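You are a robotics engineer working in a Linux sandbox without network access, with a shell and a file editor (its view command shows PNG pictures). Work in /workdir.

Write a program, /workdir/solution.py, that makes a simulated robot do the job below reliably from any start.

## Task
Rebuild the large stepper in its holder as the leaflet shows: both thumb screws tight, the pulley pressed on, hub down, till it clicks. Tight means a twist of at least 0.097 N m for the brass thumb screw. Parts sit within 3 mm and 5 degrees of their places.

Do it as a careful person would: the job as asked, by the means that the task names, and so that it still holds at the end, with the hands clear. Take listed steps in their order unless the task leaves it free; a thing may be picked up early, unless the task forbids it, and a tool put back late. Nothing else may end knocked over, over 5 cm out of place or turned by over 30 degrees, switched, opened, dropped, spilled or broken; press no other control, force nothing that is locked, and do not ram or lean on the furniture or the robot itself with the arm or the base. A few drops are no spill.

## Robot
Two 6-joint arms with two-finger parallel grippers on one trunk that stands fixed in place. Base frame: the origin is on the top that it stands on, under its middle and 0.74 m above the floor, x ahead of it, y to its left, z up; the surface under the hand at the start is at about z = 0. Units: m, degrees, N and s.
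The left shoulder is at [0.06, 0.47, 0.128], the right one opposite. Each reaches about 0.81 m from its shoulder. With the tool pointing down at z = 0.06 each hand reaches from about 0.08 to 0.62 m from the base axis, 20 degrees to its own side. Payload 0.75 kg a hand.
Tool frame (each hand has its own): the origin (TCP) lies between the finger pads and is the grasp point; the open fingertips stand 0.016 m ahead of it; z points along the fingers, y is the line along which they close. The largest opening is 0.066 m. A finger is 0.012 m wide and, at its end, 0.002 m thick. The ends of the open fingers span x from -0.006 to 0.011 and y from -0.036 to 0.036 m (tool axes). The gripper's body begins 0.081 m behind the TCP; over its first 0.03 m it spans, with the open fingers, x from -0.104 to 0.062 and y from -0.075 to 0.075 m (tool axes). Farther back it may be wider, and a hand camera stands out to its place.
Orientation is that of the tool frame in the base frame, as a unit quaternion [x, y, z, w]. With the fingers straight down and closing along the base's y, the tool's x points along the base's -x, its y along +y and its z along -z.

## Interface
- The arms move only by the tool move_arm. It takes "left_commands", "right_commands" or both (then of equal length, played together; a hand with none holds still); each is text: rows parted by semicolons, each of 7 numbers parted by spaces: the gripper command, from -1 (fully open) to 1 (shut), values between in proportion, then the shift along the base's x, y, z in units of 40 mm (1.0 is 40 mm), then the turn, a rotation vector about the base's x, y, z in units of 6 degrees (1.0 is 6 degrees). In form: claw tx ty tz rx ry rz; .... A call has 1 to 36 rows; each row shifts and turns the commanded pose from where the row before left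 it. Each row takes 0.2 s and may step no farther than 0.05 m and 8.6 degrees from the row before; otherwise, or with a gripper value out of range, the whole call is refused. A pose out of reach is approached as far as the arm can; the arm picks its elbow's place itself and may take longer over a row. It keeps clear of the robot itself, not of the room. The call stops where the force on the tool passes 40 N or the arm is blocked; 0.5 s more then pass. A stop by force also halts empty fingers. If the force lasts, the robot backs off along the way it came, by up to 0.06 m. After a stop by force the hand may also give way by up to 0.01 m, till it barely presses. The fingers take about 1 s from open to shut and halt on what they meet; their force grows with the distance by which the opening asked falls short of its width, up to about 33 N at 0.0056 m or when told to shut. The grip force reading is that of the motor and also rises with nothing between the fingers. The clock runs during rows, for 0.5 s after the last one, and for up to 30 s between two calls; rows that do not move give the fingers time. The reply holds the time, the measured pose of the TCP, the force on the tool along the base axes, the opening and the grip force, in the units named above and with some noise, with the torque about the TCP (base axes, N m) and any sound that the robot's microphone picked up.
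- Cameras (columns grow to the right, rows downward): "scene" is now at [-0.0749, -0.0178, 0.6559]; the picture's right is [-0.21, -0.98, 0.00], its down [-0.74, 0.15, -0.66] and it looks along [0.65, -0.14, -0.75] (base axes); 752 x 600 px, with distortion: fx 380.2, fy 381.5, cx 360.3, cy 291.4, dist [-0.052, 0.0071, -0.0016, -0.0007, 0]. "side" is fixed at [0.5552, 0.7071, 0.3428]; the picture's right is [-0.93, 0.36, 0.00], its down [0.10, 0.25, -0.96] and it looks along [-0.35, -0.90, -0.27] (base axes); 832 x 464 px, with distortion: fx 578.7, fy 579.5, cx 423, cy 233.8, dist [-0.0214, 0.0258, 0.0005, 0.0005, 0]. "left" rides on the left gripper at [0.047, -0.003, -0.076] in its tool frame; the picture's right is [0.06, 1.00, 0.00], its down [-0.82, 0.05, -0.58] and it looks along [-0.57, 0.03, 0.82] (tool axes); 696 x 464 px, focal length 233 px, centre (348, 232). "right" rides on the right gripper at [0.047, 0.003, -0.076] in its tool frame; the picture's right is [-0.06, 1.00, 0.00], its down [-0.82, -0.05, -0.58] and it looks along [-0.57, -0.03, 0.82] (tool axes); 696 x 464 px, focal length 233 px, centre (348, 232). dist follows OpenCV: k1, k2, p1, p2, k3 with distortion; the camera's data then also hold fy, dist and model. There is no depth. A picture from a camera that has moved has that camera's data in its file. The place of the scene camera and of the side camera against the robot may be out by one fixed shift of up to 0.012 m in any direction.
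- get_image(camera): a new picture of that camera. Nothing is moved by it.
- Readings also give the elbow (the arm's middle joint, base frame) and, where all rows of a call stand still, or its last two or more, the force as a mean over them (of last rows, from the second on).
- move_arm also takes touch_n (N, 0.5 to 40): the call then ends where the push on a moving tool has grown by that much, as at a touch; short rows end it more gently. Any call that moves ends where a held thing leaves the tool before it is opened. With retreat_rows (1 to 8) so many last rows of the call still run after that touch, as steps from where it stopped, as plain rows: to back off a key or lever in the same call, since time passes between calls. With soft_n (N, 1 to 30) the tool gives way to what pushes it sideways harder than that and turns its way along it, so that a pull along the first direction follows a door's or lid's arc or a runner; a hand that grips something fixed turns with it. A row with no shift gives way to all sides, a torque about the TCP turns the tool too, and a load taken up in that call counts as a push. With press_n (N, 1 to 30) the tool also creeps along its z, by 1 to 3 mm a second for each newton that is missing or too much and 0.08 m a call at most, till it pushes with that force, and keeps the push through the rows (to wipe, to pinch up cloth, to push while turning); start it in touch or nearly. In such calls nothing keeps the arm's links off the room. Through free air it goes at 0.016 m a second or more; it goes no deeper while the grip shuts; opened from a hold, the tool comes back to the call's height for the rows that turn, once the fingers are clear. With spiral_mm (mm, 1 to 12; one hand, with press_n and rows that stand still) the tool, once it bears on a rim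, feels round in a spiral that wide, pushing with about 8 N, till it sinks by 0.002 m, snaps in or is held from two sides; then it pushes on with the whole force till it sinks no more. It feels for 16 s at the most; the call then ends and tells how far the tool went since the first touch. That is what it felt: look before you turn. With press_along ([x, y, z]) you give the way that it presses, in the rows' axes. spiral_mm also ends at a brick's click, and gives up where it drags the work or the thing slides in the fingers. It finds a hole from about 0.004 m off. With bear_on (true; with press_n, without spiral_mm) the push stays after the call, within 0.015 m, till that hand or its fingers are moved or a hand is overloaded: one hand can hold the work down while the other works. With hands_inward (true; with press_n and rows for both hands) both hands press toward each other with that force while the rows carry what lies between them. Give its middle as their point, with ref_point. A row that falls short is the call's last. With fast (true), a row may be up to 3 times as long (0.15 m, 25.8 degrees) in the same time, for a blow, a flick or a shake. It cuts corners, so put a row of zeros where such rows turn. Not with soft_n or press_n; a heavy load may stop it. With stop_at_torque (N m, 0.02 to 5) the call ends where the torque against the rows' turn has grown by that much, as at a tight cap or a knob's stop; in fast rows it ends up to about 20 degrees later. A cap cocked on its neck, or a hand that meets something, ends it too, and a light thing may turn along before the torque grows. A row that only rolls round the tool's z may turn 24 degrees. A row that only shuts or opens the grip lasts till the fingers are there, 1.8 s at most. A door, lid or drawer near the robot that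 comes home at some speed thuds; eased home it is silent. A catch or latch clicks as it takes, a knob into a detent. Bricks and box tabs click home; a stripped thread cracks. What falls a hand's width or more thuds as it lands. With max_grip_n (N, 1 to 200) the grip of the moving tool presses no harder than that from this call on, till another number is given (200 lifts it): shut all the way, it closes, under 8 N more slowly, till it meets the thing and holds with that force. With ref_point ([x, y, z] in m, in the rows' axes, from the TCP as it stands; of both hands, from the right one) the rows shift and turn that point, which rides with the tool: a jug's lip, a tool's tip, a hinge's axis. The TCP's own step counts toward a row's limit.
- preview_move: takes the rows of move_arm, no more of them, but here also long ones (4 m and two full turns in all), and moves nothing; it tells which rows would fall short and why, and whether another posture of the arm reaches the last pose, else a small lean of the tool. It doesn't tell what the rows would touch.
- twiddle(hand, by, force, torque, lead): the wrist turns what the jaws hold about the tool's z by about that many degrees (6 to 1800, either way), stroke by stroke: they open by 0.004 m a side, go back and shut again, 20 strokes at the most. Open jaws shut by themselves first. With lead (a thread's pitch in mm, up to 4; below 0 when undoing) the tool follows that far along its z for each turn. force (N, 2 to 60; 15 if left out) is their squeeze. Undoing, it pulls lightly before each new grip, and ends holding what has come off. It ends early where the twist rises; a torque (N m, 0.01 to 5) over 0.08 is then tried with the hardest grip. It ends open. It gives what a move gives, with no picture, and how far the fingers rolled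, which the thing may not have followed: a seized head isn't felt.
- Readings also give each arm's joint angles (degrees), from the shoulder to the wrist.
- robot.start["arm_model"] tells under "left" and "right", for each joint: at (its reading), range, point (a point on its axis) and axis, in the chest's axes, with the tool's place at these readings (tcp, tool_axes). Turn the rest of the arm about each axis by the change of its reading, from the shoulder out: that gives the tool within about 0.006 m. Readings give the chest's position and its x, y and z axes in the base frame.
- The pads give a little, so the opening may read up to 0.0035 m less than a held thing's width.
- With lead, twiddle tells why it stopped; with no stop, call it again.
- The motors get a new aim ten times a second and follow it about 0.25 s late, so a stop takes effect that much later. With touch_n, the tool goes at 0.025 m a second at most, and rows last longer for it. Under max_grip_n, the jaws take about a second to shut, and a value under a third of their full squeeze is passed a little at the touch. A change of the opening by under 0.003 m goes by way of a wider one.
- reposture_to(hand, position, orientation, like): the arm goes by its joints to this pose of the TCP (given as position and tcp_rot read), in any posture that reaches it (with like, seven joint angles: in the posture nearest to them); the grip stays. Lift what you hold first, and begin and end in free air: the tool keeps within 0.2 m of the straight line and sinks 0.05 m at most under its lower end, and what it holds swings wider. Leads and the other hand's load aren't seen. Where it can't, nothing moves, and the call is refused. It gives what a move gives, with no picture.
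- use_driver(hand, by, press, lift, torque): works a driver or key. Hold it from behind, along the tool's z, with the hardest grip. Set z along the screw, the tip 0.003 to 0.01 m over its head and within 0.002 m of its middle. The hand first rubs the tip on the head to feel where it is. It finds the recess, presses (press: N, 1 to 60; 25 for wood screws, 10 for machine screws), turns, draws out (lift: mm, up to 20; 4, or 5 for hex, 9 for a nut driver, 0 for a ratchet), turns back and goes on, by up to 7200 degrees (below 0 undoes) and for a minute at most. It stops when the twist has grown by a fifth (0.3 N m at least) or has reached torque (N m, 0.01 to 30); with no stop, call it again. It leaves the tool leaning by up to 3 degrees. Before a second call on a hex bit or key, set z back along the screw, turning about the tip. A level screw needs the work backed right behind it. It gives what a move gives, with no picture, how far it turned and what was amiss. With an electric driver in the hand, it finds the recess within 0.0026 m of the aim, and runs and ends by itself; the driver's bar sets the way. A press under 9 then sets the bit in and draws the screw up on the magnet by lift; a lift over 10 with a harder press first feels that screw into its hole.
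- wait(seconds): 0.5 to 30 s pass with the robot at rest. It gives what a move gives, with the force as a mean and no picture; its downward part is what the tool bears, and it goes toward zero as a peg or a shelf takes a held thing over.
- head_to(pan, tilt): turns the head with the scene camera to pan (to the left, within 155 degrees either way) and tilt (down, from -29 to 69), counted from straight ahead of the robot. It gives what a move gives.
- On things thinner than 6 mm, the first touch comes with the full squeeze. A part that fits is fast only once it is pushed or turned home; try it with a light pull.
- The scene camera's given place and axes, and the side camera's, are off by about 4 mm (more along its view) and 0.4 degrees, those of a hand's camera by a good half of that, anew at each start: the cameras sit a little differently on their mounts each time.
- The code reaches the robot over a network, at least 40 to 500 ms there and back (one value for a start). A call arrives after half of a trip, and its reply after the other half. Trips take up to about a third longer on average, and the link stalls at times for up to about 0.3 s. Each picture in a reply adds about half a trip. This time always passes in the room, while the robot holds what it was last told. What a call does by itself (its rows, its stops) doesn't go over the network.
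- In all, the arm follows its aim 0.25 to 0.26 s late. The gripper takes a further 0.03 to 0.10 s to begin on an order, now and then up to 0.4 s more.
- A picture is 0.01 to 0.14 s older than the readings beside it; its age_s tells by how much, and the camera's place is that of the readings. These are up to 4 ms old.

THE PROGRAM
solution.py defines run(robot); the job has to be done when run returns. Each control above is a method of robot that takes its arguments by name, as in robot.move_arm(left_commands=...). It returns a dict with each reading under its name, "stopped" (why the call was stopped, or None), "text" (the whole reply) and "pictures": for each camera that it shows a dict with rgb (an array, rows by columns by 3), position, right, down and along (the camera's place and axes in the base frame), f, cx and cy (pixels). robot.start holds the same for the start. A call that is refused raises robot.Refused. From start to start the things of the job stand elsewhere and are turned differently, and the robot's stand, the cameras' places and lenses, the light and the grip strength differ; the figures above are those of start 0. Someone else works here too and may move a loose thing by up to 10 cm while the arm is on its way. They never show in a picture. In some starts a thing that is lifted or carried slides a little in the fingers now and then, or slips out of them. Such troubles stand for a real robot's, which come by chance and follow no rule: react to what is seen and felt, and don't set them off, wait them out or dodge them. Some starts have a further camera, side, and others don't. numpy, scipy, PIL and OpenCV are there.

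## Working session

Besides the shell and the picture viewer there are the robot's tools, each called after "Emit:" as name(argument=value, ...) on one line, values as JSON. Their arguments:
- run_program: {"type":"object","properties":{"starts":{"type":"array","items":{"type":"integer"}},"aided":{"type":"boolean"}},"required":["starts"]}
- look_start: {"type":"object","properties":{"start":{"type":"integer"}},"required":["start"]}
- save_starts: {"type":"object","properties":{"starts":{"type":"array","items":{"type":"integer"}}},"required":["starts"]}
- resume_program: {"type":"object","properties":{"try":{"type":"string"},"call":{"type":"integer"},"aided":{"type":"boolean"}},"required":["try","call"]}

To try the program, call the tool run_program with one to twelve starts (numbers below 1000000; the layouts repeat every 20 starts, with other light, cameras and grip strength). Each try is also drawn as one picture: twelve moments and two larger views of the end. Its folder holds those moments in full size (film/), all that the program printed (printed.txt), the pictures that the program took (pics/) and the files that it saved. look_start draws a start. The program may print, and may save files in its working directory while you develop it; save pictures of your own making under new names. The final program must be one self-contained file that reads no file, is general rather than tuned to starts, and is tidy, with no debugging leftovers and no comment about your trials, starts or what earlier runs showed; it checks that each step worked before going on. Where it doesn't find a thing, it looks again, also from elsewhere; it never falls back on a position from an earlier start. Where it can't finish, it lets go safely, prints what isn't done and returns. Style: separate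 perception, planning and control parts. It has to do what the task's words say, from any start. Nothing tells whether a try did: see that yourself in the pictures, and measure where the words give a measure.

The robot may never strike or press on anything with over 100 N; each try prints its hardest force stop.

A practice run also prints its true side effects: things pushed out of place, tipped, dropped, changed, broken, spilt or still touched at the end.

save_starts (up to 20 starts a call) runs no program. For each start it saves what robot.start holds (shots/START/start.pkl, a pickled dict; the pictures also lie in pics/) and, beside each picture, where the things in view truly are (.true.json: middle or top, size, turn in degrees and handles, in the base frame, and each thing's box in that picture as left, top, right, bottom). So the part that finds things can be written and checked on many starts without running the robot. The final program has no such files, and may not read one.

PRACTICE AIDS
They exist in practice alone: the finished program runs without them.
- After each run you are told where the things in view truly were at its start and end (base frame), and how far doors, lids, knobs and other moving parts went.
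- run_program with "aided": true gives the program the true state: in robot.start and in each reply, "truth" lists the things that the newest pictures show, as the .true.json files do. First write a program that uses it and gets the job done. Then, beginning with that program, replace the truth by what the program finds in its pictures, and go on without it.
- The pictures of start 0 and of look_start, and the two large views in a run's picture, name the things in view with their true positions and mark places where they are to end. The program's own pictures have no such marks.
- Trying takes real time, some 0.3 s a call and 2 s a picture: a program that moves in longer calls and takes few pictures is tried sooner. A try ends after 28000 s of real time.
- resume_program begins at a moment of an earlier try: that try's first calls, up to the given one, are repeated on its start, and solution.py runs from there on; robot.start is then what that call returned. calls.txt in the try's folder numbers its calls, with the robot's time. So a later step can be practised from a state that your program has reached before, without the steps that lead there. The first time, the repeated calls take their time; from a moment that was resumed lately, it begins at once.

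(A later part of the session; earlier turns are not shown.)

```bash
cd /workdir && cat src/g_planning.py src/h_control.py
```

```text
# =============================================================================
# Planning: which hand takes a part and how, and the ways between
# =============================================================================
TRAVEL_HEIGHT = 0.128       # above the upright screws and the finished motor
ARRIVAL = 18                # mm; how far above its first gate a part arrives
PAD_MIDDLE = 3.0            # mm; along the tool's x


def tool_pose(heading, tilt):
    """The fingers point down, or by tilt towards the heading; the camera is then on the under side."""
    return turn(Z * heading) @ turn(Y * (np.pi - tilt))


def raised(T, height):
    return pose(Z * height) @ T


def grip_pose(kind, heading, tilt):
    """The tool's pose, in a part's frame, for taking it."""
    T = tool_pose(heading, tilt)
    low, high = kind.grip
    corners = finger_section(0, 1, 0)
    tip = np.array([PAD_MIDDLE, 0, FINGERTIP])
    sag = carry(T, tip)[2] - carry(T, corners)[:, 2].min()
    touch = tip - Z * min(3.0, (high - low) / 3)
    return pose((Z * (low + sag - carry(T, tip)[2]) - carry(T, touch) * [1, 1, 0]) * MM) @ T


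def gripper_points(opening):
    """Points all over the fingers and over the front of the gripper's body, in the tool's frame."""
    fingers = np.vstack([finger_section(opening, side, back) for side in (1, -1) for back in (0, 6, 14, 24, 36, 50, 64)])
    across = np.linspace(-75, 75, 11)
    body = [(x, y, -81) for x in np.linspace(-104, 62, 12) for y in across]
    sides = [(x, y, z) for x in (-104, 62) for y in across for z in (-96, -111)]
    return fingers * MM, np.array(body + sides) * MM


class Obstacles:
    """The table's things as outlines with heights, and the leaflet as a slope."""

    def __init__(self, things, leaflet):
        self.leaflet, self.columns = leaflet, []
        for thing in things:
            T = thing.T
            doubt = 0.0 if thing.identified else 4 * MM
            for corners in thing.kind.shape.skin:
                corners = carry(T, corners)
                self.columns.append((ConvexHull(corners[:, :2]).equations, corners[:, 2].max(), doubt))

    def clearance(self, points):
        gaps = [np.maximum((points[:, :2] @ sides[:, :2].T + sides[:, 2]).max(axis=1) - doubt, points[:, 2] - top).min()
                for sides, top, doubt in self.columns]
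        return min(gaps + [points[:, 2].min() + 10 * MM, self.leaflet.clearance(points)])


@dataclass
class Leaflet:
    """The leaflet leans back from its foot, which runs across in front of the robot."""
    foot: np.ndarray        # a point on that line, seen from above
    back: np.ndarray        # the level direction in which it leans
    LEAN = 36 * DEG

    def clearance(self, points):
        behind = (points[:, :2] - self.foot) @ self.back
        return (points[:, 2] * np.sin(self.LEAN) - behind * np.cos(self.LEAN)).min()


def strain(hand, T):
    """How near a pose brings the arm to its limits: 0 is easy, infinite is out of the question."""
    _, shoulder, elbow, forearm, pitch, roll = hand.angles_for(T) / DEG
    bend = elbow - hand.linkage.crank / DEG
    margins = np.array([(bend - 14) / 36, (shoulder + 24) / 10, (67 - shoulder) / 6, (80 - abs(forearm)) / 35,
                        (pitch - 15) / 20, (121 - pitch) / 8, (166 - abs(roll)) / 20])
    return np.inf if margins.min() < 0 else float((np.clip(1 - margins, 0, 1) ** 2).sum() * 3)


def crowding(obstacles, T, points):
    """The same for how near the gripper comes to other things."""
    fingers, body = (obstacles.clearance(carry(T, group)) / MM for group in points)
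    if fingers < 0.5 or body < 5:
        return np.inf
    return 2 * np.clip(1 - fingers / 8, 0, 1) ** 2 + 3 * np.clip(1 - body / 25, 0, 1) ** 2


def pose_cost(hand, T, rise, obstacles, points):
    """The cost of coming down to a tool pose from rise above it."""
    cost = max(strain(hand, T), strain(hand, raised(T, rise)))
    return cost if cost == np.inf else cost + crowding(obstacles, T, points)


def hover_height(kind):
    """How far above its grip a part is looked at, and lifted to."""
    return (kind.height - kind.grip[0] + 35) * MM


def approach_opening(kind):
    return min(FULL_OPENING, (kind.width + 20) * MM)


def release_opening(kind):
    return min(FULL_OPENING, (kind.width + 9) * MM)


@dataclass
class Plan:
    hand: Hand
    grip: np.ndarray        # the tool's pose in the part's frame
    yaw: float              # of the part on its seat
    cost: float


def grip_headings(kind):
    if kind is REAR_CAP:
        return np.array([90, 270]) * DEG        # the fingers keep off the plug
    return np.arange(0, 360, 90 if kind.symmetry else 15) * DEG


def plan_transfer(hands, thing, seat, obstacles, tilts=(-15, 0, 10, 20, 30, 38, 45)):
    """The easiest way to take a thing and set it on a seat, or None."""
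    kind = thing.kind
    opened, parted = gripper_points(approach_opening(kind)), gripper_points(release_opening(kind))
    yaws = np.arange(0, 360, 360 // kind.symmetry if kind.symmetry else 15) * DEG
    rise = (kind.gates[0] + ARRIVAL) * MM
    plans = []
    for hand, tilt in itertools.product(hands, np.array(tilts) * DEG):
        effort = 2 * tilt ** 2 + (0.5 if tilt < 0 else 0)
        setting = {}
        for heading in grip_headings(kind):
            grip = grip_pose(kind, heading, tilt)
            taking = pose_cost(hand, thing.T @ grip, hover_height(kind), obstacles, opened)
            for yaw in yaws if taking < np.inf else ():
                key = round((heading + yaw) / DEG) % 360
                if key not in setting:
                    setting[key] = pose_cost(hand, seat @ turn(Z * yaw) @ grip, rise, obstacles, parted)
                rolls = [abs(hand.angles_for(T @ grip)[5]) for T in (thing.T, seat @ turn(Z * yaw))] if setting[key] < np.inf else [0]
                plans.append(Plan(hand, grip, yaw, effort + taking + setting[key] + 0.05 * sum(rolls)))
    return min((plan for plan in plans if plan.cost < np.inf), key=lambda plan: plan.cost, default=None)


def plan_twist(hands, screw, obstacles):
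    """The hand, and its pose in the screw's frame, for turning it: as upright as the reach allows."""
    options = []
    for hand, tilt in itertools.product(hands, np.arange(0, 16, 2) * DEG):
        bearing = np.arctan2(*(screw.T[:3, 3] - hand.linkage.shoulder)[1::-1])
        grip = pose(Z * (SCREW.grip[0] + 4) * MM) @ tool_pose(bearing - yaw_of(screw.T), tilt) @ pose((-MM, 0, 4 * MM - FINGERTIP * MM))
        cost = pose_cost(hand, screw.T @ grip, 0.0, obstacles, gripper_points(release_opening(SCREW)))
        options.append(Plan(hand, grip, 0.0, cost + (tilt / (6 * DEG)) ** 2))
    return min((plan for plan in options if plan.cost < np.inf), key=lambda plan: plan.cost, default=None)


def plan_viewpoint(hand, point, distance, obstacles, swings=range(-90, 91, 30)):
    """An easy tool pose with the point that far ahead of the fingers, and its cost."""
    points = gripper_points(FULL_OPENING)
    bearing = np.arctan2(*(point - hand.linkage.shoulder)[1::-1])
    options = []
    for swung, tilt in itertools.product(np.array(swings) * DEG, np.array([0, 12, 24, 36, 46]) * DEG):
        T = pose(point) @ tool_pose(bearing + swung, tilt) @ pose((-0.02, 0, -distance))
        options.append((pose_cost(hand, T, 0.0, obstacles, points) + tilt ** 2 + 0.1 * swung ** 2, T))
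    return min(options, key=lambda option: option[0])[::-1]


def within_reach(linkage, T):
    """The pose, drawn level towards the shoulder if the arm would be stretched."""
    wrist = T[:3, 3] - T[:3, 2] * linkage.hand - linkage.shoulder
    farthest = np.sqrt(max((0.98 * (linkage.upper + linkage.fore)) ** 2 - wrist[2] ** 2, 0.01))
    level = wrist * [1, 1, 0]
    return pose(-unit(level) * max(0.0, np.linalg.norm(level) - farthest)) @ T


def plan_route(hand, goal, load):
    """Tool poses from here to the goal: up, across above everything and down. load is points in the tool's frame."""
    start, linkage = hand.T, hand.linkage
    points = np.vstack([*gripper_points(hand.opening), *load])
    first, last = hand.angles, hand.angles_for(goal)
    wrists = [T[:3, 3] - T[:3, 2] * linkage.hand for T in (start, goal)]
    count = int(max(np.abs(last - first).max() / (10 * DEG), np.linalg.norm(wrists[1] - wrists[0]) / 0.04)) + 2
    route = []
    for share in np.linspace(0, 1, count):
        T = hand.pose_for(first + share * (last - first))
        T[:3, 3] = wrists[0] + share * (wrists[1] - wrists[0]) + T[:3, 2] * linkage.hand
        route.append(within_reach(linkage, raised(T, max(0.0, TRAVEL_HEIGHT - carry(T, points)[:, 2].min()))))
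    return route + [goal]


# =============================================================================
# Control: moving a soft arm to where it is wanted
# =============================================================================
class Trouble(Exception):
    """A step didn't work."""


class Slack:
    """A Kalman filter for how far the joints come to rest behind their aim."""
    AIM, CENTRE, FRICTION, SAG = (slice(k, k + 6) for k in (0, 6, 12, 18))
    GIVE = np.array([0, 2.2, 1.6, 3.3, 3.3, 0]) * DEG       # for each kg of load and m of lever

    def __init__(self, linkage):
        self.linkage, self.load = linkage, 0.0
        self.state = np.r_[np.zeros(12), 0.25, 0.68, 0.4, 0.09, 0.08, 0.25, 0, 1.9, 1.5, 1.8, 1.8, 0] * DEG
        self.P = np.diag(np.r_[np.zeros(6), np.full(6, 0.08), 0.04, 0.1, 0.06, 0.03, 0.03, 0.04, 0, 0.3, 0.4, 0.8, 0.8, 0] * DEG) ** 2

    def terms(self, angles, heading):
        """The lag as a matrix on the state, and the part of it that the load adds."""
        axes, jacobian = self.linkage.forward(angles)[:3, :3], self.linkage.jacobian(angles)
        lever = axes[2] @ jacobian[:3]
        by_aim = -np.linalg.pinv(jacobian, 1e-3) @ np.block([[axes.T, np.zeros((3, 3))], [np.zeros((3, 3)), np.eye(3)]])
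        return np.hstack([by_aim, np.eye(6), np.diag(heading), np.diag(lever)]), self.load * self.GIVE * lever

    def lag(self, angles, heading):
        """heading: the way that each joint turned last, or zero for one that is to stay without creeping."""
        matrix, by_load = self.terms(angles, heading)
        return matrix @ self.state + by_load

    def doubt_aim(self):
        self.P[self.AIM], self.P[:, self.AIM] = 0, 0
        self.P[self.AIM, self.AIM] = spread((4, 4, 8), 1)

    def drift(self, amount):
        self.P[self.AIM, self.AIM] += spread(0.03, 0.01)
        self.P[self.CENTRE, self.CENTRE] += np.eye(6) * amount ** 2

    def learn(self, angles, heading, lag, moved):
        """Takes in the lag of the joints that moved. Gives how far the robot's aim lies from the one kept here."""
        matrix, by_load = self.terms(angles, heading)
        matrix, surprise = matrix[moved], (lag - by_load - matrix @ self.state)[moved]
        noise = matrix[:, self.AIM] @ spread(0.8, 0.08) @ matrix[:, self.AIM].T + np.eye(len(matrix)) * (0.08 * DEG) ** 2
        expected = matrix @ self.P @ matrix.T + noise
        expected *= max(1.0, surprise @ np.linalg.solve(expected, surprise) / 16)
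        gain = self.P @ matrix.T @ np.linalg.inv(expected)
        self.state += gain @ surprise
        self.P -= gain @ matrix @ self.P
        offset, self.state[self.AIM] = self.state[self.AIM].copy(), 0
        return offset


class Arm:
    """Drives one hand. Rows are steps from the robot's last aim, so that aim is kept here."""
    MOST_ROWS = 36
    GRID = 0.1 * MM         # the robot keeps its aim to this
    DEAD = 0.05 * DEG       # a joint is left alone for less than this
    STICKY = np.array([0.25, 0.1, 0.25, 0, 0, 0]) * DEG     # and a large one for less than this, if others can make up
    CARE = 1 / np.r_[0.3 * MM, 0.3 * MM, 2 * MM, 0.7 * DEG, 0.7 * DEG, 0.3 * DEG]

    def __init__(self, robot, hand):
        self.robot, self.hand, self.linkage = robot, hand, hand.linkage
        self.claw = -1.0
        self.slack = Slack(self.linkage)
        self.reply = robot.start
        self.guess_aim()

    def reading(self, what):
        return np.asarray(self.reply[f"{self.hand.name}_{what}"])

    def guess_aim(self):
        self.aim = self.linkage.forward(self.hand.angles + self.slack.lag(self.hand.angles, np.zeros(6)))
        self.slack.doubt_aim()

    def note(self, reply):
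        self.reply = reply
        self.hand.note_reading(read_pose(reply, self.hand.name))
        self.hand.opening = float(self.reading("opening"))
        return reply

    def send(self, aims, still=0):
        """Plays aims as rows, as many as each needs, and then rows that stand still."""
        rows = []
        for aim in aims:
            start = self.aim
            count = int(max(np.linalg.norm((aim - start)[:3, 3]) / 0.048,
                            np.linalg.norm(rotation_vector(aim @ inverse(start))) / (8.4 * DEG))) + 1
            for share in np.arange(1, count + 1) / count:
                goal = blend(start, aim, share)
                shift = np.round((goal - self.aim)[:3, 3] / self.GRID) * self.GRID
                rows.append(np.r_[shift / 0.04, rotation_vector(goal @ inverse(self.aim)) / (6 * DEG)])
                self.aim = pose(self.aim[:3, 3] + shift, goal[:3, :3])
        rows += [np.zeros(6)] * still
        for part in np.array_split(rows, (len(rows) - 1) // self.MOST_ROWS + 1):
            text = "; ".join(" ".join(f"{value:.5f}" for value in (self.claw, *row)) for row in part)
            if self.note(self.robot.move_arm(**{self.hand.name + "_commands": text}))["stopped"]:
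                self.guess_aim()
                raise Trouble(f"the {self.hand.name} arm was stopped: {self.reply['stopped']}")

    def follow_angles(self, targets, still=1, free=True):
        """Takes the joints through angles, aiming past each by its slack. free: nothing is being touched."""
        start = passed = self.hand.angles
        heading, stretch, aims = np.zeros(6), np.zeros(6), []
        for target in targets:
            step = np.where(np.abs(target - passed) > self.DEAD, target - passed, 0)
            stretch = np.where(step * heading < 0, 0, stretch) + np.abs(step)
            heading, passed = np.where(step, np.sign(step), heading), passed + step
            aims.append(self.linkage.forward(passed + self.slack.lag(passed, heading)))
        self.send(aims, still)
        self.slack.drift(0.02 * DEG + 0.002 * np.linalg.norm(self.hand.angles - start))
        moved = stretch > 0.4 * DEG
        if free and moved.any():
            offset = self.slack.learn(self.hand.angles, heading, self.linkage.solve(self.aim) - self.hand.angles, moved)
            self.aim = pose(offset[:3]) @ self.aim @ turn(offset[3:])

    def follow(self, poses, step, **options):
        """Takes the tool through true poses in straight lines, by at most step a row, slowing down at the end."""
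        corners = [self.hand.T, *poses]
        lengths = [max(np.linalg.norm((B - A)[:3, 3]) / step, np.linalg.norm(rotation_vector(B @ inverse(A))) / (7.5 * DEG), 1e-6)
                   for A, B in zip(corners, corners[1:])]
        marks = np.r_[0, np.cumsum(lengths)]
        paces = np.ones(int(np.ceil(marks[-1])))
        if len(paces) > 2 and step > 5 * MM:
            paces = np.r_[0.4, paces[1:], 0.5, 0.25]
        places = np.interp(np.cumsum(paces) / paces.sum() * marks[-1], marks, np.arange(len(corners)))
        numbers = np.minimum(places.astype(int), len(corners) - 2)
        self.follow_angles([self.hand.angles_for(blend(corners[k], corners[k + 1], place - k))
                            for k, place in zip(numbers, places)], **options)

    def travel(self, goal, load=()):
        self.follow(plan_route(self.hand, goal, load), 0.04, still=2)

    def move(self, goal, step=0.01, **options):
        self.follow([goal], step, **options)

    def bring(self, work, goal, step=0.008, **options):
        """Brings work, a frame that rides with the tool, to the goal. The wrist makes up for joints that stay."""
        hand = self.hand
        riding = inverse(hand.T) @ work
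        target = hand.angles_for(goal @ inverse(riding))
        stays = np.abs(target - hand.angles) < self.STICKY
        motion = self.CARE[:, None] * (adjoint(inverse(riding)) @ self.linkage.jacobian(target))
        target[~stays] += np.linalg.lstsq(motion[:, ~stays], motion[:, stays] @ (target - hand.angles)[stays], rcond=None)[0]
        target[stays] = hand.angles[stays]
        self.move(hand.pose_for(target), step, **options)

    def relax(self):
        """Stays where it is and stops pushing."""
        self.follow_angles([self.hand.angles], still=0)

    def set_opening(self, opening):
        self.claw = float(np.clip(1 - 2 * opening / FULL_OPENING, -1, 1))
        self.send([], still=1)

    def twiddle(self, **options):
        self.note(self.robot.twiddle(hand=self.hand.name, **options))
        self.guess_aim()
        self.claw = float(np.clip(1 - 2 * self.hand.opening / FULL_OPENING, -1, 1))
        return self.reply
```

```bash
cd /workdir && cat src/j_job.py dev/hooks.py dev/truth_survey.py build.py dev/plantest.py dev/lib.py dev/show.py
```

```text
# =============================================================================
# The job
# =============================================================================
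class Job:
    PECKS = 8       # tries at each gate

    def __init__(self, robot):
        self.robot, self.belief = robot, Belief()
        self.hands = [Hand(self.belief, name, robot.start) for name in ("left", "right")]
        self.arms = {hand: Arm(robot, hand) for hand in self.hands}
        self.things = [Thing(self.belief, kind)
                       for kind in (HOLDER, REAR_CAP, STATOR, ROTOR, FRONT_CAP, SCREW, SCREW, PULLEY)]
        self.holder, self.rear, self.stator, self.rotor, self.front, *self.screws, self.pulley = self.things
        self.eyes = Eyes(robot, self.belief, self.things)
        self.survey = Survey(robot, self.belief, self.things)
        self.parked, self.calibrated, self.done = set(), set(), []

    # ---- getting about ----
    def obstacles(self, but=None):
        return Obstacles([thing for thing in self.things if thing.found and thing is not but and not thing.held],
                         self.survey.leaflet)

    def travel(self, hand, goal):
        load = [carry(inverse(hand.T) @ thing.T, np.vstack(thing.kind.shape.skin))
                for thing in self.things if thing.parent is hand]
        self.parked.discard(hand)
        self.arms[hand].travel(goal, load)

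    def park(self, hand):
        if hand not in self.parked:
            side = np.sign(hand.linkage.shoulder[1])
            self.travel(hand, pose((0.33, 0.30 * side, 0.25)) @ tool_pose(-side * 30 * DEG, 0))
            self.parked.add(hand)

    def call_on(self, hand):
        """Clears the other hand away and, the first time, learns this arm's errors from the holder."""
        for other in self.hands:
            if other is not hand:
                self.park(other)
        if hand not in self.calibrated:
            for swings, distance in ((-60, -45, -30), 0.15), ((30, 45, 60), 0.12), ((-15, 0, 15), 0.09):
                self.travel(hand, plan_viewpoint(hand, self.motor_top(), distance, self.obstacles(), swings)[0])
                if not self.eyes.look(hand, self.built()):
                    raise Trouble("the holder isn't where it was seen")
            self.holder.identified = True
            self.calibrated.add(hand)
        return self.arms[hand]

    def built(self):
        """The holder and what sits in it, from the top down."""
        return [thing for thing in self.things[::-1] if thing.seated] + [self.holder]

    def motor_top(self):
        return carry(self.holder.T, Z * MM * max(thing.kind.seat + thing.kind.height for thing in self.built()) / 2)

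    # ---- where the parts belong ----
    def guide(self, thing):
        return {REAR_CAP: self.holder, STATOR: self.rear, ROTOR: self.stator, FRONT_CAP: self.stator,
                SCREW: self.front, PULLEY: self.rotor}[thing.kind]

    def seat(self, thing, guide=None):
        guide = guide or self.guide(thing)
        across = SCREW_HOLES[self.screws.index(thing)] if thing.kind is SCREW else (0, 0)
        return guide.T @ pose(np.r_[across, thing.kind.seat - guide.kind.seat] * MM)

    def height(self, thing):
        """How far a part stands above its seat, in mm."""
        return (inverse(self.seat(thing)) @ thing.T)[2, 3] / MM

    def settle(self, thing, lean=0.1, depth=0.1):
        """Takes in that a part sits on its seat: level, at its height and within its play."""
        guide, seat = self.guide(thing), self.seat(thing)
        thing.attach(guide, spread(0.3, 0.3))
        sitting = inverse(guide.T) @ seat @ turn(Z * yaw_of(inverse(seat) @ thing.T))
        play = thing.kind.play
        self.belief.update(self.belief.get(thing), sitting, np.linalg.inv(spread((play, play, depth), (lean, lean, 1e3))))

    def shake(self):
        """Allows that a touch has moved what is built."""
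        for thing in self.built():
            thing.loosen(*{HOLDER: (0.15, 0.1), REAR_CAP: (1, 0.2), FRONT_CAP: (1, 1)}.get(thing.kind, (0, 0.3)))

    # ---- taking a part ----
    def plan(self, thing):
        plan = plan_transfer(self.hands, thing, self.seat(thing), self.obstacles(but=thing))
        if plan is None:
            raise Trouble(f"no hand can take the {thing.kind.name} to its place")
        return plan

    def inspect(self, hand, thing):
        for swings in (-30, 0, 30), (60, 90), (-60, -90):
            middle = carry(thing.T, Z * thing.kind.height * 0.7 * MM)
            view, cost = plan_viewpoint(hand, middle, 0.075, self.obstacles(), swings)
            if cost < np.inf:
                self.travel(hand, view)
                if self.eyes.identify(hand, thing) and thing.identified:
                    return self.eyes.assume_level(thing)
        raise Trouble(f"the {thing.kind.name} isn't where it was seen")

    def watch(self, hand, things):
        """A look that has to show the first of the things."""
        if things[0] not in self.eyes.look(hand, things):
            raise Trouble(f"the {things[0].kind.name} isn't where it should be")

    def align(self, hand, work, goal, watched, across, along, tries=3):
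        """Brings the frame work() to goal(), looks and corrects till it is within so many mm."""
        for _ in range(tries):
            self.arms[hand].bring(work(), goal())
            self.watch(hand, watched)
            error = to_twist(inverse(goal()) @ work())
            if np.linalg.norm(error[:2]) + abs(error[5]) * 15 * MM < across * MM and abs(error[2]) < along * MM:
                return

    def reach_for(self, hand, thing, grip, opening, watched=()):
        """Comes down on a thing from above till it lies between the open fingers."""
        kind = thing.kind
        touch = pose(Z * kind.grip[0] * MM)
        work = lambda: hand.T @ inverse(grip) @ touch
        over = (kind.height - kind.grip[0] + 5) * MM
        self.arms[hand].claw = 1 - 2 * opening / FULL_OPENING
        self.travel(hand, raised(thing.T @ grip, over + 0.015))
        self.watch(hand, [thing, *watched])
        self.align(hand, work, lambda: raised(thing.T @ touch, over), [thing, *watched], 2.2, 4)
        self.align(hand, work, lambda: thing.T @ touch, [thing, *watched], 1.6, 1.5)

    def pick(self, hand, thing, grip):
        arm, kind = self.arms[hand], thing.kind
        self.reach_for(hand, thing, grip, approach_opening(kind))
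        arm.set_opening(0)
        if abs(hand.opening / MM - kind.width + 1) > 4:
            raise Trouble(f"the fingers missed the {kind.name}")
        thing.attach(hand, spread(1.2, 1.5))
        arm.slack.load = kind.mass
        arm.move(raised(hand.T, (45 if kind is SCREW else 25) * MM), 0.008)
        self.check_hold(hand, thing)

    def check_hold(self, hand, thing, others=()):
        thing.loosen(1.5, 3)
        if hand.opening / MM < thing.kind.width - 5 or thing not in self.eyes.look(hand, [thing, *others]):
            raise Trouble(f"the {thing.kind.name} has left the fingers")

    # ---- setting it in ----
    def lower(self, hand, thing, goal):
        """Lowers a held part towards a goal where it may meet something, and looks how far it got."""
        self.arms[hand].bring(thing.T, goal, 0.003, free=False)
        self.shake()
        thing.loosen(0.5, 1.2)
        self.watch(hand, [thing, *self.built()])
        return self.height(thing)

    def set_in(self, hand, thing, yaw):
        kind = thing.kind
        guides = (self.front, self.stator, self.rear) if kind is SCREW else (self.guide(thing),) * 3
        over = lambda guide, height, aside=(0, 0): (self.seat(thing, guide) @ pose(np.r_[aside, height] * MM) @ turn(Z * yaw))
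        self.travel(hand, over(guides[0], kind.gates[0] + ARRIVAL) @ inverse(thing.T) @ hand.T)
        self.check_hold(hand, thing, self.built())
        for gate, guide in zip(kind.gates, guides):
            for peck in range(self.PECKS):
                aside = 0.7 * (peck > 1) * np.array([np.cos(2.4 * peck), np.sin(2.4 * peck)])
                if peck or gate == kind.gates[0]:
                    self.align(hand, lambda: thing.T, lambda: over(guide, gate + 4, aside), [thing, *self.built()], 1.3, 2.5)
                elif self.height(thing) > gate + 8:
                    self.lower(hand, thing, over(guide, gate + 4))
                if self.lower(hand, thing, over(guide, gate - 6, aside)) < max(gate - 2.5, 1.3):
                    break
            else:
                if kind is SCREW and gate == kind.gates[-1]: return
                raise Trouble(f"the {kind.name} doesn't go in")
        if self.height(thing) > 1 and kind is not SCREW:
            self.lower(hand, thing, over(guides[-1], -5))

    def let_go(self, hand, thing):
        arm, kind = self.arms[hand], thing.kind
        arm.slack.load = 0.0
        arm.relax()
        thing.attach(None, spread(0.7, 1.0))
        arm.set_opening(release_opening(kind))
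        arm.move(raised(hand.T, hover_height(kind) - 15 * MM), 0.008)
        self.shake()
        self.watch(hand, [thing, *self.built()])

    def install(self, thing):
        if not thing.identified:
            hand = self.plan(thing).hand
            self.call_on(hand)
            self.inspect(hand, thing)
        plan = self.plan(thing)
        self.call_on(plan.hand)
        self.pick(plan.hand, thing, plan.grip)
        self.set_in(plan.hand, thing, plan.yaw)
        if thing.kind is PULLEY:
            self.press_home(plan.hand, thing, plan.yaw)
        self.let_go(plan.hand, thing)
        if thing.kind is SCREW:
            self.settle(thing, 0.4, 20)
        elif abs(self.height(thing)) > 1.6:
            raise Trouble(f"the {thing.kind.name} isn't down on its seat")
        else:
            self.settle(thing, 0.4 if thing.kind is ROTOR else 0.1)

    # ---- making it fast ----
    def tighten(self, screw):
        plan = plan_twist(self.hands, screw, self.obstacles(but=screw))
        hand, arm = plan.hand, self.call_on(plan.hand)
        for _ in range(5):
            self.reach_for(hand, screw, plan.grip, release_opening(SCREW) + 4 * MM, [self.front])
            reply = arm.twiddle(by=1800, force=15, torque=0.12, lead=0.8)
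            self.belief.loosen(screw, spread((0.1, 0.1, 3), 0.1))
            self.shake()
            arm.move(raised(hand.T, 0.03), 0.008)
            self.watch(hand, [screw, *self.built()])
            if self.height(screw) < 1.0 and "twist" in reply["text"]:
                return

    def press_home(self, hand, thing, yaw):
        for depth in (10, 15, 20, 25, 30):
            self.lower(hand, thing, self.seat(thing) @ pose(-Z * depth * MM) @ turn(Z * yaw))
            if "click" in self.arms[hand].reply["text"]:
                return

    def steps(self):
        return ([("install", thing) for thing in self.things[1:-1]] + [("tighten", screw) for screw in self.screws]
                + [("install", self.pulley)])

    def prepare(self):
        for hand in self.hands:
            self.eyes.calibrate_mount(View(self.robot.start["pictures"][hand.name]), hand)
            self.park(hand)
        self.survey.update()

    def do(self, step):
        getattr(self, step[0])(step[1])
        self.done.append(step)

    def run(self):
        if not self.done:
            self.prepare()
        for step in self.steps()[len(self.done):]:
            self.do(step)
        for hand in self.hands:
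            self.park(hand)


def run(robot):
    try:
        Job(robot).run()
    except Trouble as trouble:
        print("Not done:", trouble)

# ---------------- dev hooks (never in the final file) ----------------
import pickle, time, traceback, functools, io, base64, zlib
np.set_printoptions(precision=2, suppress=True, linewidth=220)
U6 = np.r_[[MM]*3, [DEG]*3]
OUT = open('trace.txt', 'w'); RESUME = None
class Rec:
    def __init__(s, robot):
        s._r = robot; s.start = robot.start; s.Refused = robot.Refused; s.log = []; s.truth = {}; s.t = 0; s.dbg = []
        s._note('start', {}, robot.start)
    def _note(s, name, kw, r):
        n = len(s.log); e = dict(r); e['pictures'] = {}
        for c, p in r['pictures'].items():
            e['pictures'][c] = {k: v for k, v in p.items() if k != 'rgb'}
            if SAVE: cv2.imwrite('im%03d_%s.png' % (n, c), np.asarray(p['rgb'])[..., ::-1])
        e['call'] = name; e['kw'] = kw; s.log.append(e); s.t = r.get('t', s.t)
        if r.get('truth'):
            s.truth = {}
            for t in r['truth']: s.truth.setdefault(t['name'], []).append(t)
        if r.get('stopped'): say('STOP', r['stopped'][:250])
        extra = [l for l in r.get('text', '').split('\n') if l and not l.startswith(('t:', 'left', 'right', 'chest', 'head', 'truth', 'stopped'))]
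        if extra and name != 'get_image' and name != 'start': say('TEXT', extra)
    def __getattr__(s, name):
        if name.startswith('__'): raise AttributeError(name)
        def f(**kw):
            r = getattr(s._r, name)(**kw); s._note(name, kw, r); return r
        return f
REC = None; SAVE = True; JOB = None
def say(*a): print('[%3d %4.0f]' % ((len(REC.log) - 1, REC.t) if REC else (0, 0)), *a, flush=True, file=OUT)
def hook(cls, name, before=None, after=None):
    if not hasattr(cls, name): return
    f = getattr(cls, name)
    @functools.wraps(f)
    def g(*a, **k):
        if before: before(*a, **k)
        r = f(*a, **k)
        if after: after(r, *a, **k)
        return r
    setattr(cls, name, g)
def off_seat(thing, T):
    rel = inverse(JOB.seat(thing)) @ T; y = yaw_of(rel)
    return to_twist(rel @ turn(-Z * (np.round(y / np.pi) * np.pi if thing.kind.symmetry else y))) / U6
def _acc(eyes, hand, thing, fit):
    seen = hand.camera().inverse() @ thing.estimate()
    rel = ''
    try:
        e = off_seat(thing, hand.camera().T @ fit.T)
        if np.linalg.norm(e[:2]) < 20: rel = ' seat%s' % np.round(e, 1)
    except Exception: pass
    if fit.visible > 0: say('   %s %-13s sup %.2f vis %3.0f sur %.1f %s d%s%s' % (hand.name[0], thing.kind.name, fit.support, fit.visible, fit.surprise, 'ok ' if merit(fit) >= Eyes.CONVINCING else 'BAD', np.round(to_twist(inverse(seen.T) @ fit.T) / U6, 1), rel))
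    REC.dbg.append(dict(n=len(REC.log) - 1, cam=hand.name, kind=thing.kind.name, T=fit.T, prior=seen.T, cov=eyes.belief.covariance(seen), sup=fit.support, tool=inverse(hand.camera().T) @ hand.T, opening=hand.opening,
                        others=[(o.kind.name, inverse(hand.camera().T) @ o.T) for o in eyes.things if o.found and o is not thing]))
hook(Eyes, 'accept', before=_acc)
def _sent(r, arm, *a, **k):
    say(' move %s pos %s lag %s F %s open %.1f' % (arm.hand.name[0], np.round(arm.hand.T[:3, 3] * 1e3, 1), (arm.linkage.solve(arm.aim) - arm.hand.angles) / DEG, arm.reading('contact_force'), arm.hand.opening * 1e3))
hook(Arm, 'send', after=_sent)
def _followed(r, arm, poses, step, **k):
    G = poses[-1]; T = arm.hand.T; b = unit((G[:3, 3] - arm.linkage.shoulder) * [1, 1, 0]); d = (carry(T, Z * .017) - carry(G, Z * .017)) / MM
    say('  miss %s step %.0f free %d rad %.1f tan %.1f z %.1f turn %.2f' % (arm.hand.name[0], step / MM, k.get('free', True), d @ b, d @ np.cross(Z, b), d[2], np.linalg.norm(rotation_vector(T @ inverse(G))) / DEG))
hook(Arm, 'follow', after=_followed)
hook(Arm, 'twiddle', after=lambda r, arm, **k: say(' twiddle', k, np.round(arm.hand.T[:3, 3] * 1e3, 1), arm.reading('wrist_torque'), r['stopped'], arm.hand.opening, arm.hand.angles / DEG))
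def _plan(p, job, thing, *a, **k):
    say('PLAN', thing.kind.name, p.hand.name, 'tilt %.0f cost %.2f yaw %.0f' % (180 - tilt_of(p.grip) / DEG, p.cost, p.yaw / DEG), np.round(p.hand.angles_for(thing.T @ p.grip) / DEG))
hook(Job, 'plan', after=_plan)
hook(Job, 'lower', after=lambda r, job, hand, thing, goal, *a, **k: say('LOWER', thing.kind.name, 'to', np.round(off_seat(thing, goal)[:3], 1), 'got', np.round(off_seat(thing, thing.T), 1)))
hook(Job, 'settle', before=lambda job, thing, *a, **k: say('SETTLE', thing.kind.name, np.round(off_seat(thing, thing.T), 1)))
for _n in [n for n in vars(Job) if n in ('install', 'inspect', 'pick', 'set_in', 'let_go', 'tighten', 'press_home', 'stand_up', 'put_down', 'recover', 'relay')]:
    hook(Job, _n, before=lambda *a, _n=_n, **k: say('==', _n, [x.kind.name for x in a if isinstance(x, Thing)]))
hook(Trouble, '__init__', before=lambda t, *a: say('TROUBLE', *a))
class _P(pickle.Pickler):
    def persistent_id(s, o):
        if o is REC: return 'REC'
        if o is REC.start: return 'START'
        if isinstance(o, (type, Kind)): return next((k for k, v in globals().items() if v is o), None)
class _U(pickle.Unpickler):
    def persistent_load(s, k): return REC.start if k == 'START' else globals()[k]
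def _check(job, step):
    with open('check%03d.pkl' % (len(REC.log) - 1), 'wb') as f: _P(f).dump(vars(job))
hook(Job, 'do', before=_check)
_init = Job.__init__
def _new(job, robot):
    global JOB; JOB = job
    if RESUME: vars(job).update(_U(io.BytesIO(zlib.decompress(base64.b64decode(RESUME)))).load())
    else: _init(job, robot)
Job.__init__ = _new
_run = run
def run(robot):
    global REC
    REC = Rec(robot); t0 = time.time()
    try: _run(REC)
    except Exception: say(traceback.format_exc()); print(traceback.format_exc()[-600:])
    finally:
        if SAVE: pickle.dump((REC.log, REC.dbg), open('log.pkl', 'wb'))
        for h in JOB.hands: say(h.name, 'offsets', JOB.belief.values[h.name, 'offsets'] / DEG, 'slack', JOB.arms[h].slack.state[6:] / DEG)
        print('END steps %d calls %d robot %.0f s real %.0f s cpu %.0f s' % (len(JOB.done), len(REC.log), REC.t, time.time() - t0, time.process_time()))

class Survey:
    NAMES = {'motor holder': HOLDER, 'rear end cap': REAR_CAP, 'wound stator': STATOR, 'toothed rotor': ROTOR, 'front end cap': FRONT_CAP, 'brass thumb screw': SCREW, 'blue belt pulley': PULLEY}
    def __init__(s, robot, belief, things): s.robot, s.belief, s.things = robot, belief, things
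    def update(s):
        s.robot.get_image(camera='scene'); tr = s.robot.truth
        for name, kind in s.NAMES.items():
            for t, thing in zip(tr[name], [x for x in s.things if x.kind is kind]):
                if thing.parent is not None: continue
                T = standing(*t['centre'], t['yaw'] * DEG) @ pose((0, 3.5 * MM * (kind is REAR_CAP), -kind.height / 2 * MM))
                if kind is HOLDER: T[2, 3] = 0; thing.set_loose(T, spread((4, 4, .05), (.05, .05, 2)))
                else: thing.set_loose(T, spread(4, (1, 1, 1) if kind is SCREW else (3, 3, 1) if not kind.symmetry else (6, 6, 4)))
        s.leaflet = Leaflet(np.array(tr['large stepper leaflet'][0]['centre'][:2]) - [.096, 0], np.array([1., 0]))
import sys,glob,base64,zlib
mode=sys.argv[1] if len(sys.argv)>1 else 'dev'
parts=[open(f).read() for f in sorted(glob.glob('/workdir/src/*.py'))]
if 'truth' in mode: parts.append(open('/workdir/dev/truth_survey.py').read())
if mode!='final': parts.append(open('/workdir/dev/hooks.py').read())
for f in sys.argv[2:]: parts.append('\nRESUME=%r\n'%base64.b64encode(zlib.compress(open(f,'rb').read())).decode() if f.endswith('.pkl') else open(f).read())
open('/workdir/solution.py','w').write(''.join(parts)); compile(''.join(parts),'s','exec'); print('built',mode,sum(p.count('\n') for p in parts),'lines')
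import pickle,json,glob,time
exec(open('/workdir/solution.py').read())
class R:
    Refused=Exception
    def get_image(s,**k): pass
for n in range(20):
    r=R(); r.start=pickle.load(open(f'/workdir/shots/{n}/start.pkl','rb')); r.truth={}
    for f in glob.glob(f'/workdir/shots/{n}/pics/*.true.json'):
        for t in json.load(open(f))['things']:
            if not any(x['centre']==t['centre'] for x in r.truth.get(t['name'],[])): r.truth.setdefault(t['name'],[]).append(t)
    job=Job(r); job.survey.update(); out=[]; t0=time.time()
    for th in job.things[1:]:
        p=plan_transfer(job.hands,th,job.seat(th),job.obstacles(but=th))
        out.append('%s %s'%(th.kind.name[:4],'NONE     ' if p is None else '%s %3.0f %.1f'%(p.hand.name[0],np.arcsin(-p.grip[2,0])/DEG,p.cost)))
        th.set_loose(job.seat(th),spread(1,1)); th.identified=True
    d=[[np.linalg.norm((job.seat(s)[:3,3]-h.linkage.shoulder)[:2]) for h in job.hands] for s in job.screws]
    print('%2d'%n,' | '.join(out),np.min(d,1),'%.1fs'%(time.time()-t0))
import sys,glob,pickle,json,time; sys.path.insert(0,'/workdir/dev')
for _f in sorted(glob.glob('/workdir/src/*.py')): exec(compile(open(_f).read(),_f,'exec'))
from mont import *
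np.set_printoptions(precision=2,suppress=True,linewidth=220)
KINDS={k.name:k for k in (HOLDER,REAR_CAP,STATOR,ROTOR,FRONT_CAP,SCREW,PULLEY)}
U6=np.r_[[MM]*3,[DEG]*3]
def load(run): return pickle.load(open(f'/workdir/runs/{run}/log.pkl','rb'))
def view_of(run,L,n,cam=None):
    cam=cam or list(L[n]['pictures'])[0]; c=dict(L[n]['pictures'][cam]); c['rgb']=cv2.imread(f'/workdir/runs/{run}/im%03d_%s.png'%(n,cam))[...,::-1]; return View(c)
def screens_of(d):
    return [(fingers_shape(d['opening']),d['tool'],.8*MM)]+[(KINDS[k].shape,T,0.) for k,T in d['others'] if np.linalg.norm(T[:3,3]-d['T'][:3,3])<.12]
def overlay(run,L,D,n,size=500,r=None,dots=True):
    v=view_of(run,L,n); ds=[(d,trace(v,KINDS[d['kind']].shape,d['T'],screens_of(d))) for d in D if d['n']==n]
    ds=[x for x in ds if len(x[1].pixels)]
    px=np.vstack([t.pixels for d,t in ds if d['kind']!='holder' or len(ds)==1] or [np.array([[0,0],[696,464]])]); c=(px.max(0)+px.min(0))/2
    r=r or (px.max(0)-px.min(0)).max()/2+25; z=size/2/r
    im=crop((255*(v.rgb[...,::-1]/255)**0.7).astype(np.uint8),*c,r,z)
    for d,t in ds if dots else ():
        for p,w in zip(t.pixels,t.weights): cv2.circle(im,tuple(((p-c+r)*z*16).astype(int)),14,(0,255,0) if d['sup']>.55 else (0,0,255),-1,cv2.LINE_AA,4)
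    return im
def rows_of(text): return np.array([[float(x) for x in r.split()] for r in text.split(';')])
def aims(L,h):
    """integrated commanded pose per call; segment number grows at each reset"""
    A=read_pose(L[0],h); seg=0
    for n,e in enumerate(L):
        t=e['kw'].get(h+'_commands'); mine=t or e['kw'].get('hand')==h
        if t:
            for r in rows_of(t): A=pose(A[:3,3]+r[1:4]*.04,(turn(r[4:]*6*DEG)@A)[:3,:3])
        if mine:
            if e['stopped'] or not t or 'press_n' in e['kw']: A=read_pose(e,h); seg+=1
            yield n,e,A,seg
def plot(series,out='/workdir/v/a.png',cols=3,W=520,H=300):
    ims=[]
    for title,x,y,c in series:
        im=np.full((H,W,3),255,np.uint8); x,y=np.array(x,float),np.array(y,float); x0,x1,y0,y1=x.min(),x.max(),y.min(),y.max()
        for a,b,k in zip(x,y,np.broadcast_to(c,x.shape)): cv2.circle(im,(int(10+(a-x0)/(x1-x0+1e-9)*(W-20)),int(H-10-(b-y0)/(y1-y0+1e-9)*(H-30))),2,[(200,0,0),(0,0,220),(0,150,0),(0,150,200),(150,0,150),(0,0,0)][int(k)%6],-1)
        cv2.putText(im,'%s x[%.2f %.2f] y[%.2f %.2f]'%(title,x0,x1,y0,y1),(3,12),0,.45,(0,0,0),1); cv2.rectangle(im,(0,0),(W-1,H-1),(0,0,0)); ims.append(im)
    mont(ims,cols,out)
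from lib import *
run=sys.argv[1]; L,D=load(run); ns=[int(x) for x in sys.argv[2:] if x[0].isdigit()]
if 'full' in sys.argv: ims=[(255*(view_of(run,L,n).rgb[...,::-1]/255)**.7).clip(0,255).astype(np.uint8) for n in ns]
else: ims=[overlay(run,L,D,n,dots='raw' not in sys.argv,size=450 if len(ns)>4 else 600) for n in ns]
mont(ims,min(len(ims),4 if len(ns)>4 and 'full' not in sys.argv else 2),labels=ns)
```

```bash
cd /workdir && python3 build.py truth && timeout 500 python3 dev/plantest.py
```

```text
built truth 1568 lines
 0 rear l  10 1.0 | stat l  10 0.1 | roto r  30 0.7 | fron l  20 0.5 | thum r  30 1.1 | thum r  38 1.7 | pull l  20 0.3 [0.57 0.56] 3.9s
 1 rear l  10 1.5 | stat l   0 0.1 | roto l  30 0.6 | fron r  20 0.7 | thum r  30 1.3 | thum r  20 0.9 | pull l   0 0.3 [0.45 0.51] 3.4s
 2 rear l   0 1.1 | stat l   0 0.1 | roto r  20 0.3 | fron r  20 0.5 | thum r  10 0.7 | thum r  20 1.1 | pull r  10 0.3 [0.48 0.48] 3.3s
 3 rear l   0 1.0 | stat l   0 0.0 | roto l  10 0.1 | fron NONE      | thum r  30 1.3 | thum r  30 1.8 | pull l  20 0.4 [0.55 0.49] 2.5s
 4 rear l   0 0.9 | stat l   0 0.1 | roto l  10 0.1 | fron l  20 0.6 | thum r  30 1.2 | thum r  30 1.8 | pull l  10 0.1 [0.56 0.49] 3.0s
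 5 rear r   0 1.3 | stat l  30 1.4 | roto r  10 0.1 | fron r  10 0.3 | thum r  10 0.7 | thum r  20 0.8 | pull r  10 0.1 [0.53 0.54] 2.9s
 6 rear l -15 3.0 | stat l  30 0.8 | roto r  20 0.3 | fron r  20 0.7 | thum r  30 1.1 | thum r  10 0.4 | pull r  20 0.4 [0.59 0.53] 3.5s
 7 rear l  10 1.0 | stat l  10 0.3 | roto l  20 0.3 | fron l  30 0.8 | thum r  38 2.2 | thum r  38 1.7 | pull r  38 1.2 [0.54 0.6 ] 3.6s
 8 rear l   0 0.9 | stat l  10 0.1 | roto r  30 0.6 | fron r  30 1.1 | thum r  30 1.4 | thum r  30 1.7 | pull r  30 0.8 [0.57 0.51] 3.3s
 9 rear l   0 0.9 | stat l   0 0.1 | roto r  20 0.6 | fron r  20 4.9 | thum r  38 1.4 | thum r  20 0.7 | pull l  10 0.1 [0.5  0.54] 4.3s
10 rear l -15 1.6 | stat l   0 0.1 | roto r  10 0.1 | fron l  10 0.5 | thum r  20 0.8 | thum r  10 0.4 | pull r  10 0.1 [0.48 0.5 ] 6.1s
11 rear r  10 1.1 | stat r  10 0.1 | roto l  20 0.2 | fron r  10 0.4 | thum r  20 0.8 | thum r  20 0.9 | pull r  10 0.2 [0.54 0.54] 5.2s
12 rear l   0 0.9 | stat l   0 0.1 | roto l  20 0.3 | fron l  45 1.7 | thum r  30 1.2 | thum r  30 1.7 | pull l  20 0.3 [0.55 0.49] 3.8s
13 rear l   0 0.9 | stat l   0 0.1 | roto l   0 0.0 | fron r  20 0.8 | thum r  20 0.7 | thum r  30 1.1 | pull l   0 0.1 [0.49 0.47] 5.9s
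14 rear l   0 0.9 | stat l   0 0.1 | roto r  20 0.3 | fron l   0 0.3 | thum r  20 0.9 | thum r  30 1.3 | pull r  20 0.5 [0.54 0.48] 4.4s
15 rear l   0 0.9 | stat l   0 0.1 | roto r  10 0.1 | fron l  10 0.3 | thum r  20 0.7 | thum r  10 0.4 | pull l  20 0.4 [0.45 0.48] 3.9s
16 rear l   0 1.0 | stat l  10 0.1 | roto r  30 0.6 | fron l  10 0.4 | thum r  30 1.2 | thum r  38 2.0 | pull l  20 1.6 [0.57 0.51] 2.0s
17 rear l  10 1.5 | stat l  10 0.3 | roto l  20 0.3 | fron l  20 0.6 | thum r  38 1.7 | thum r  38 2.3 | pull r  38 1.2 [0.6  0.54] 2.2s
18 rear l  20 1.1 | stat l   0 0.1 | roto l  10 0.1 | fron l  10 0.3 | thum r  20 0.7 | thum r  30 1.1 | pull r  20 0.3 [0.53 0.51] 3.2s
19 rear l   0 1.0 | stat l   0 0.0 | roto r  20 0.3 | fron r  20 0.7 | thum r  30 1.1 | thum r  20 0.7 | pull r  20 0.3 [0.49 0.5 ] 2.6s
```

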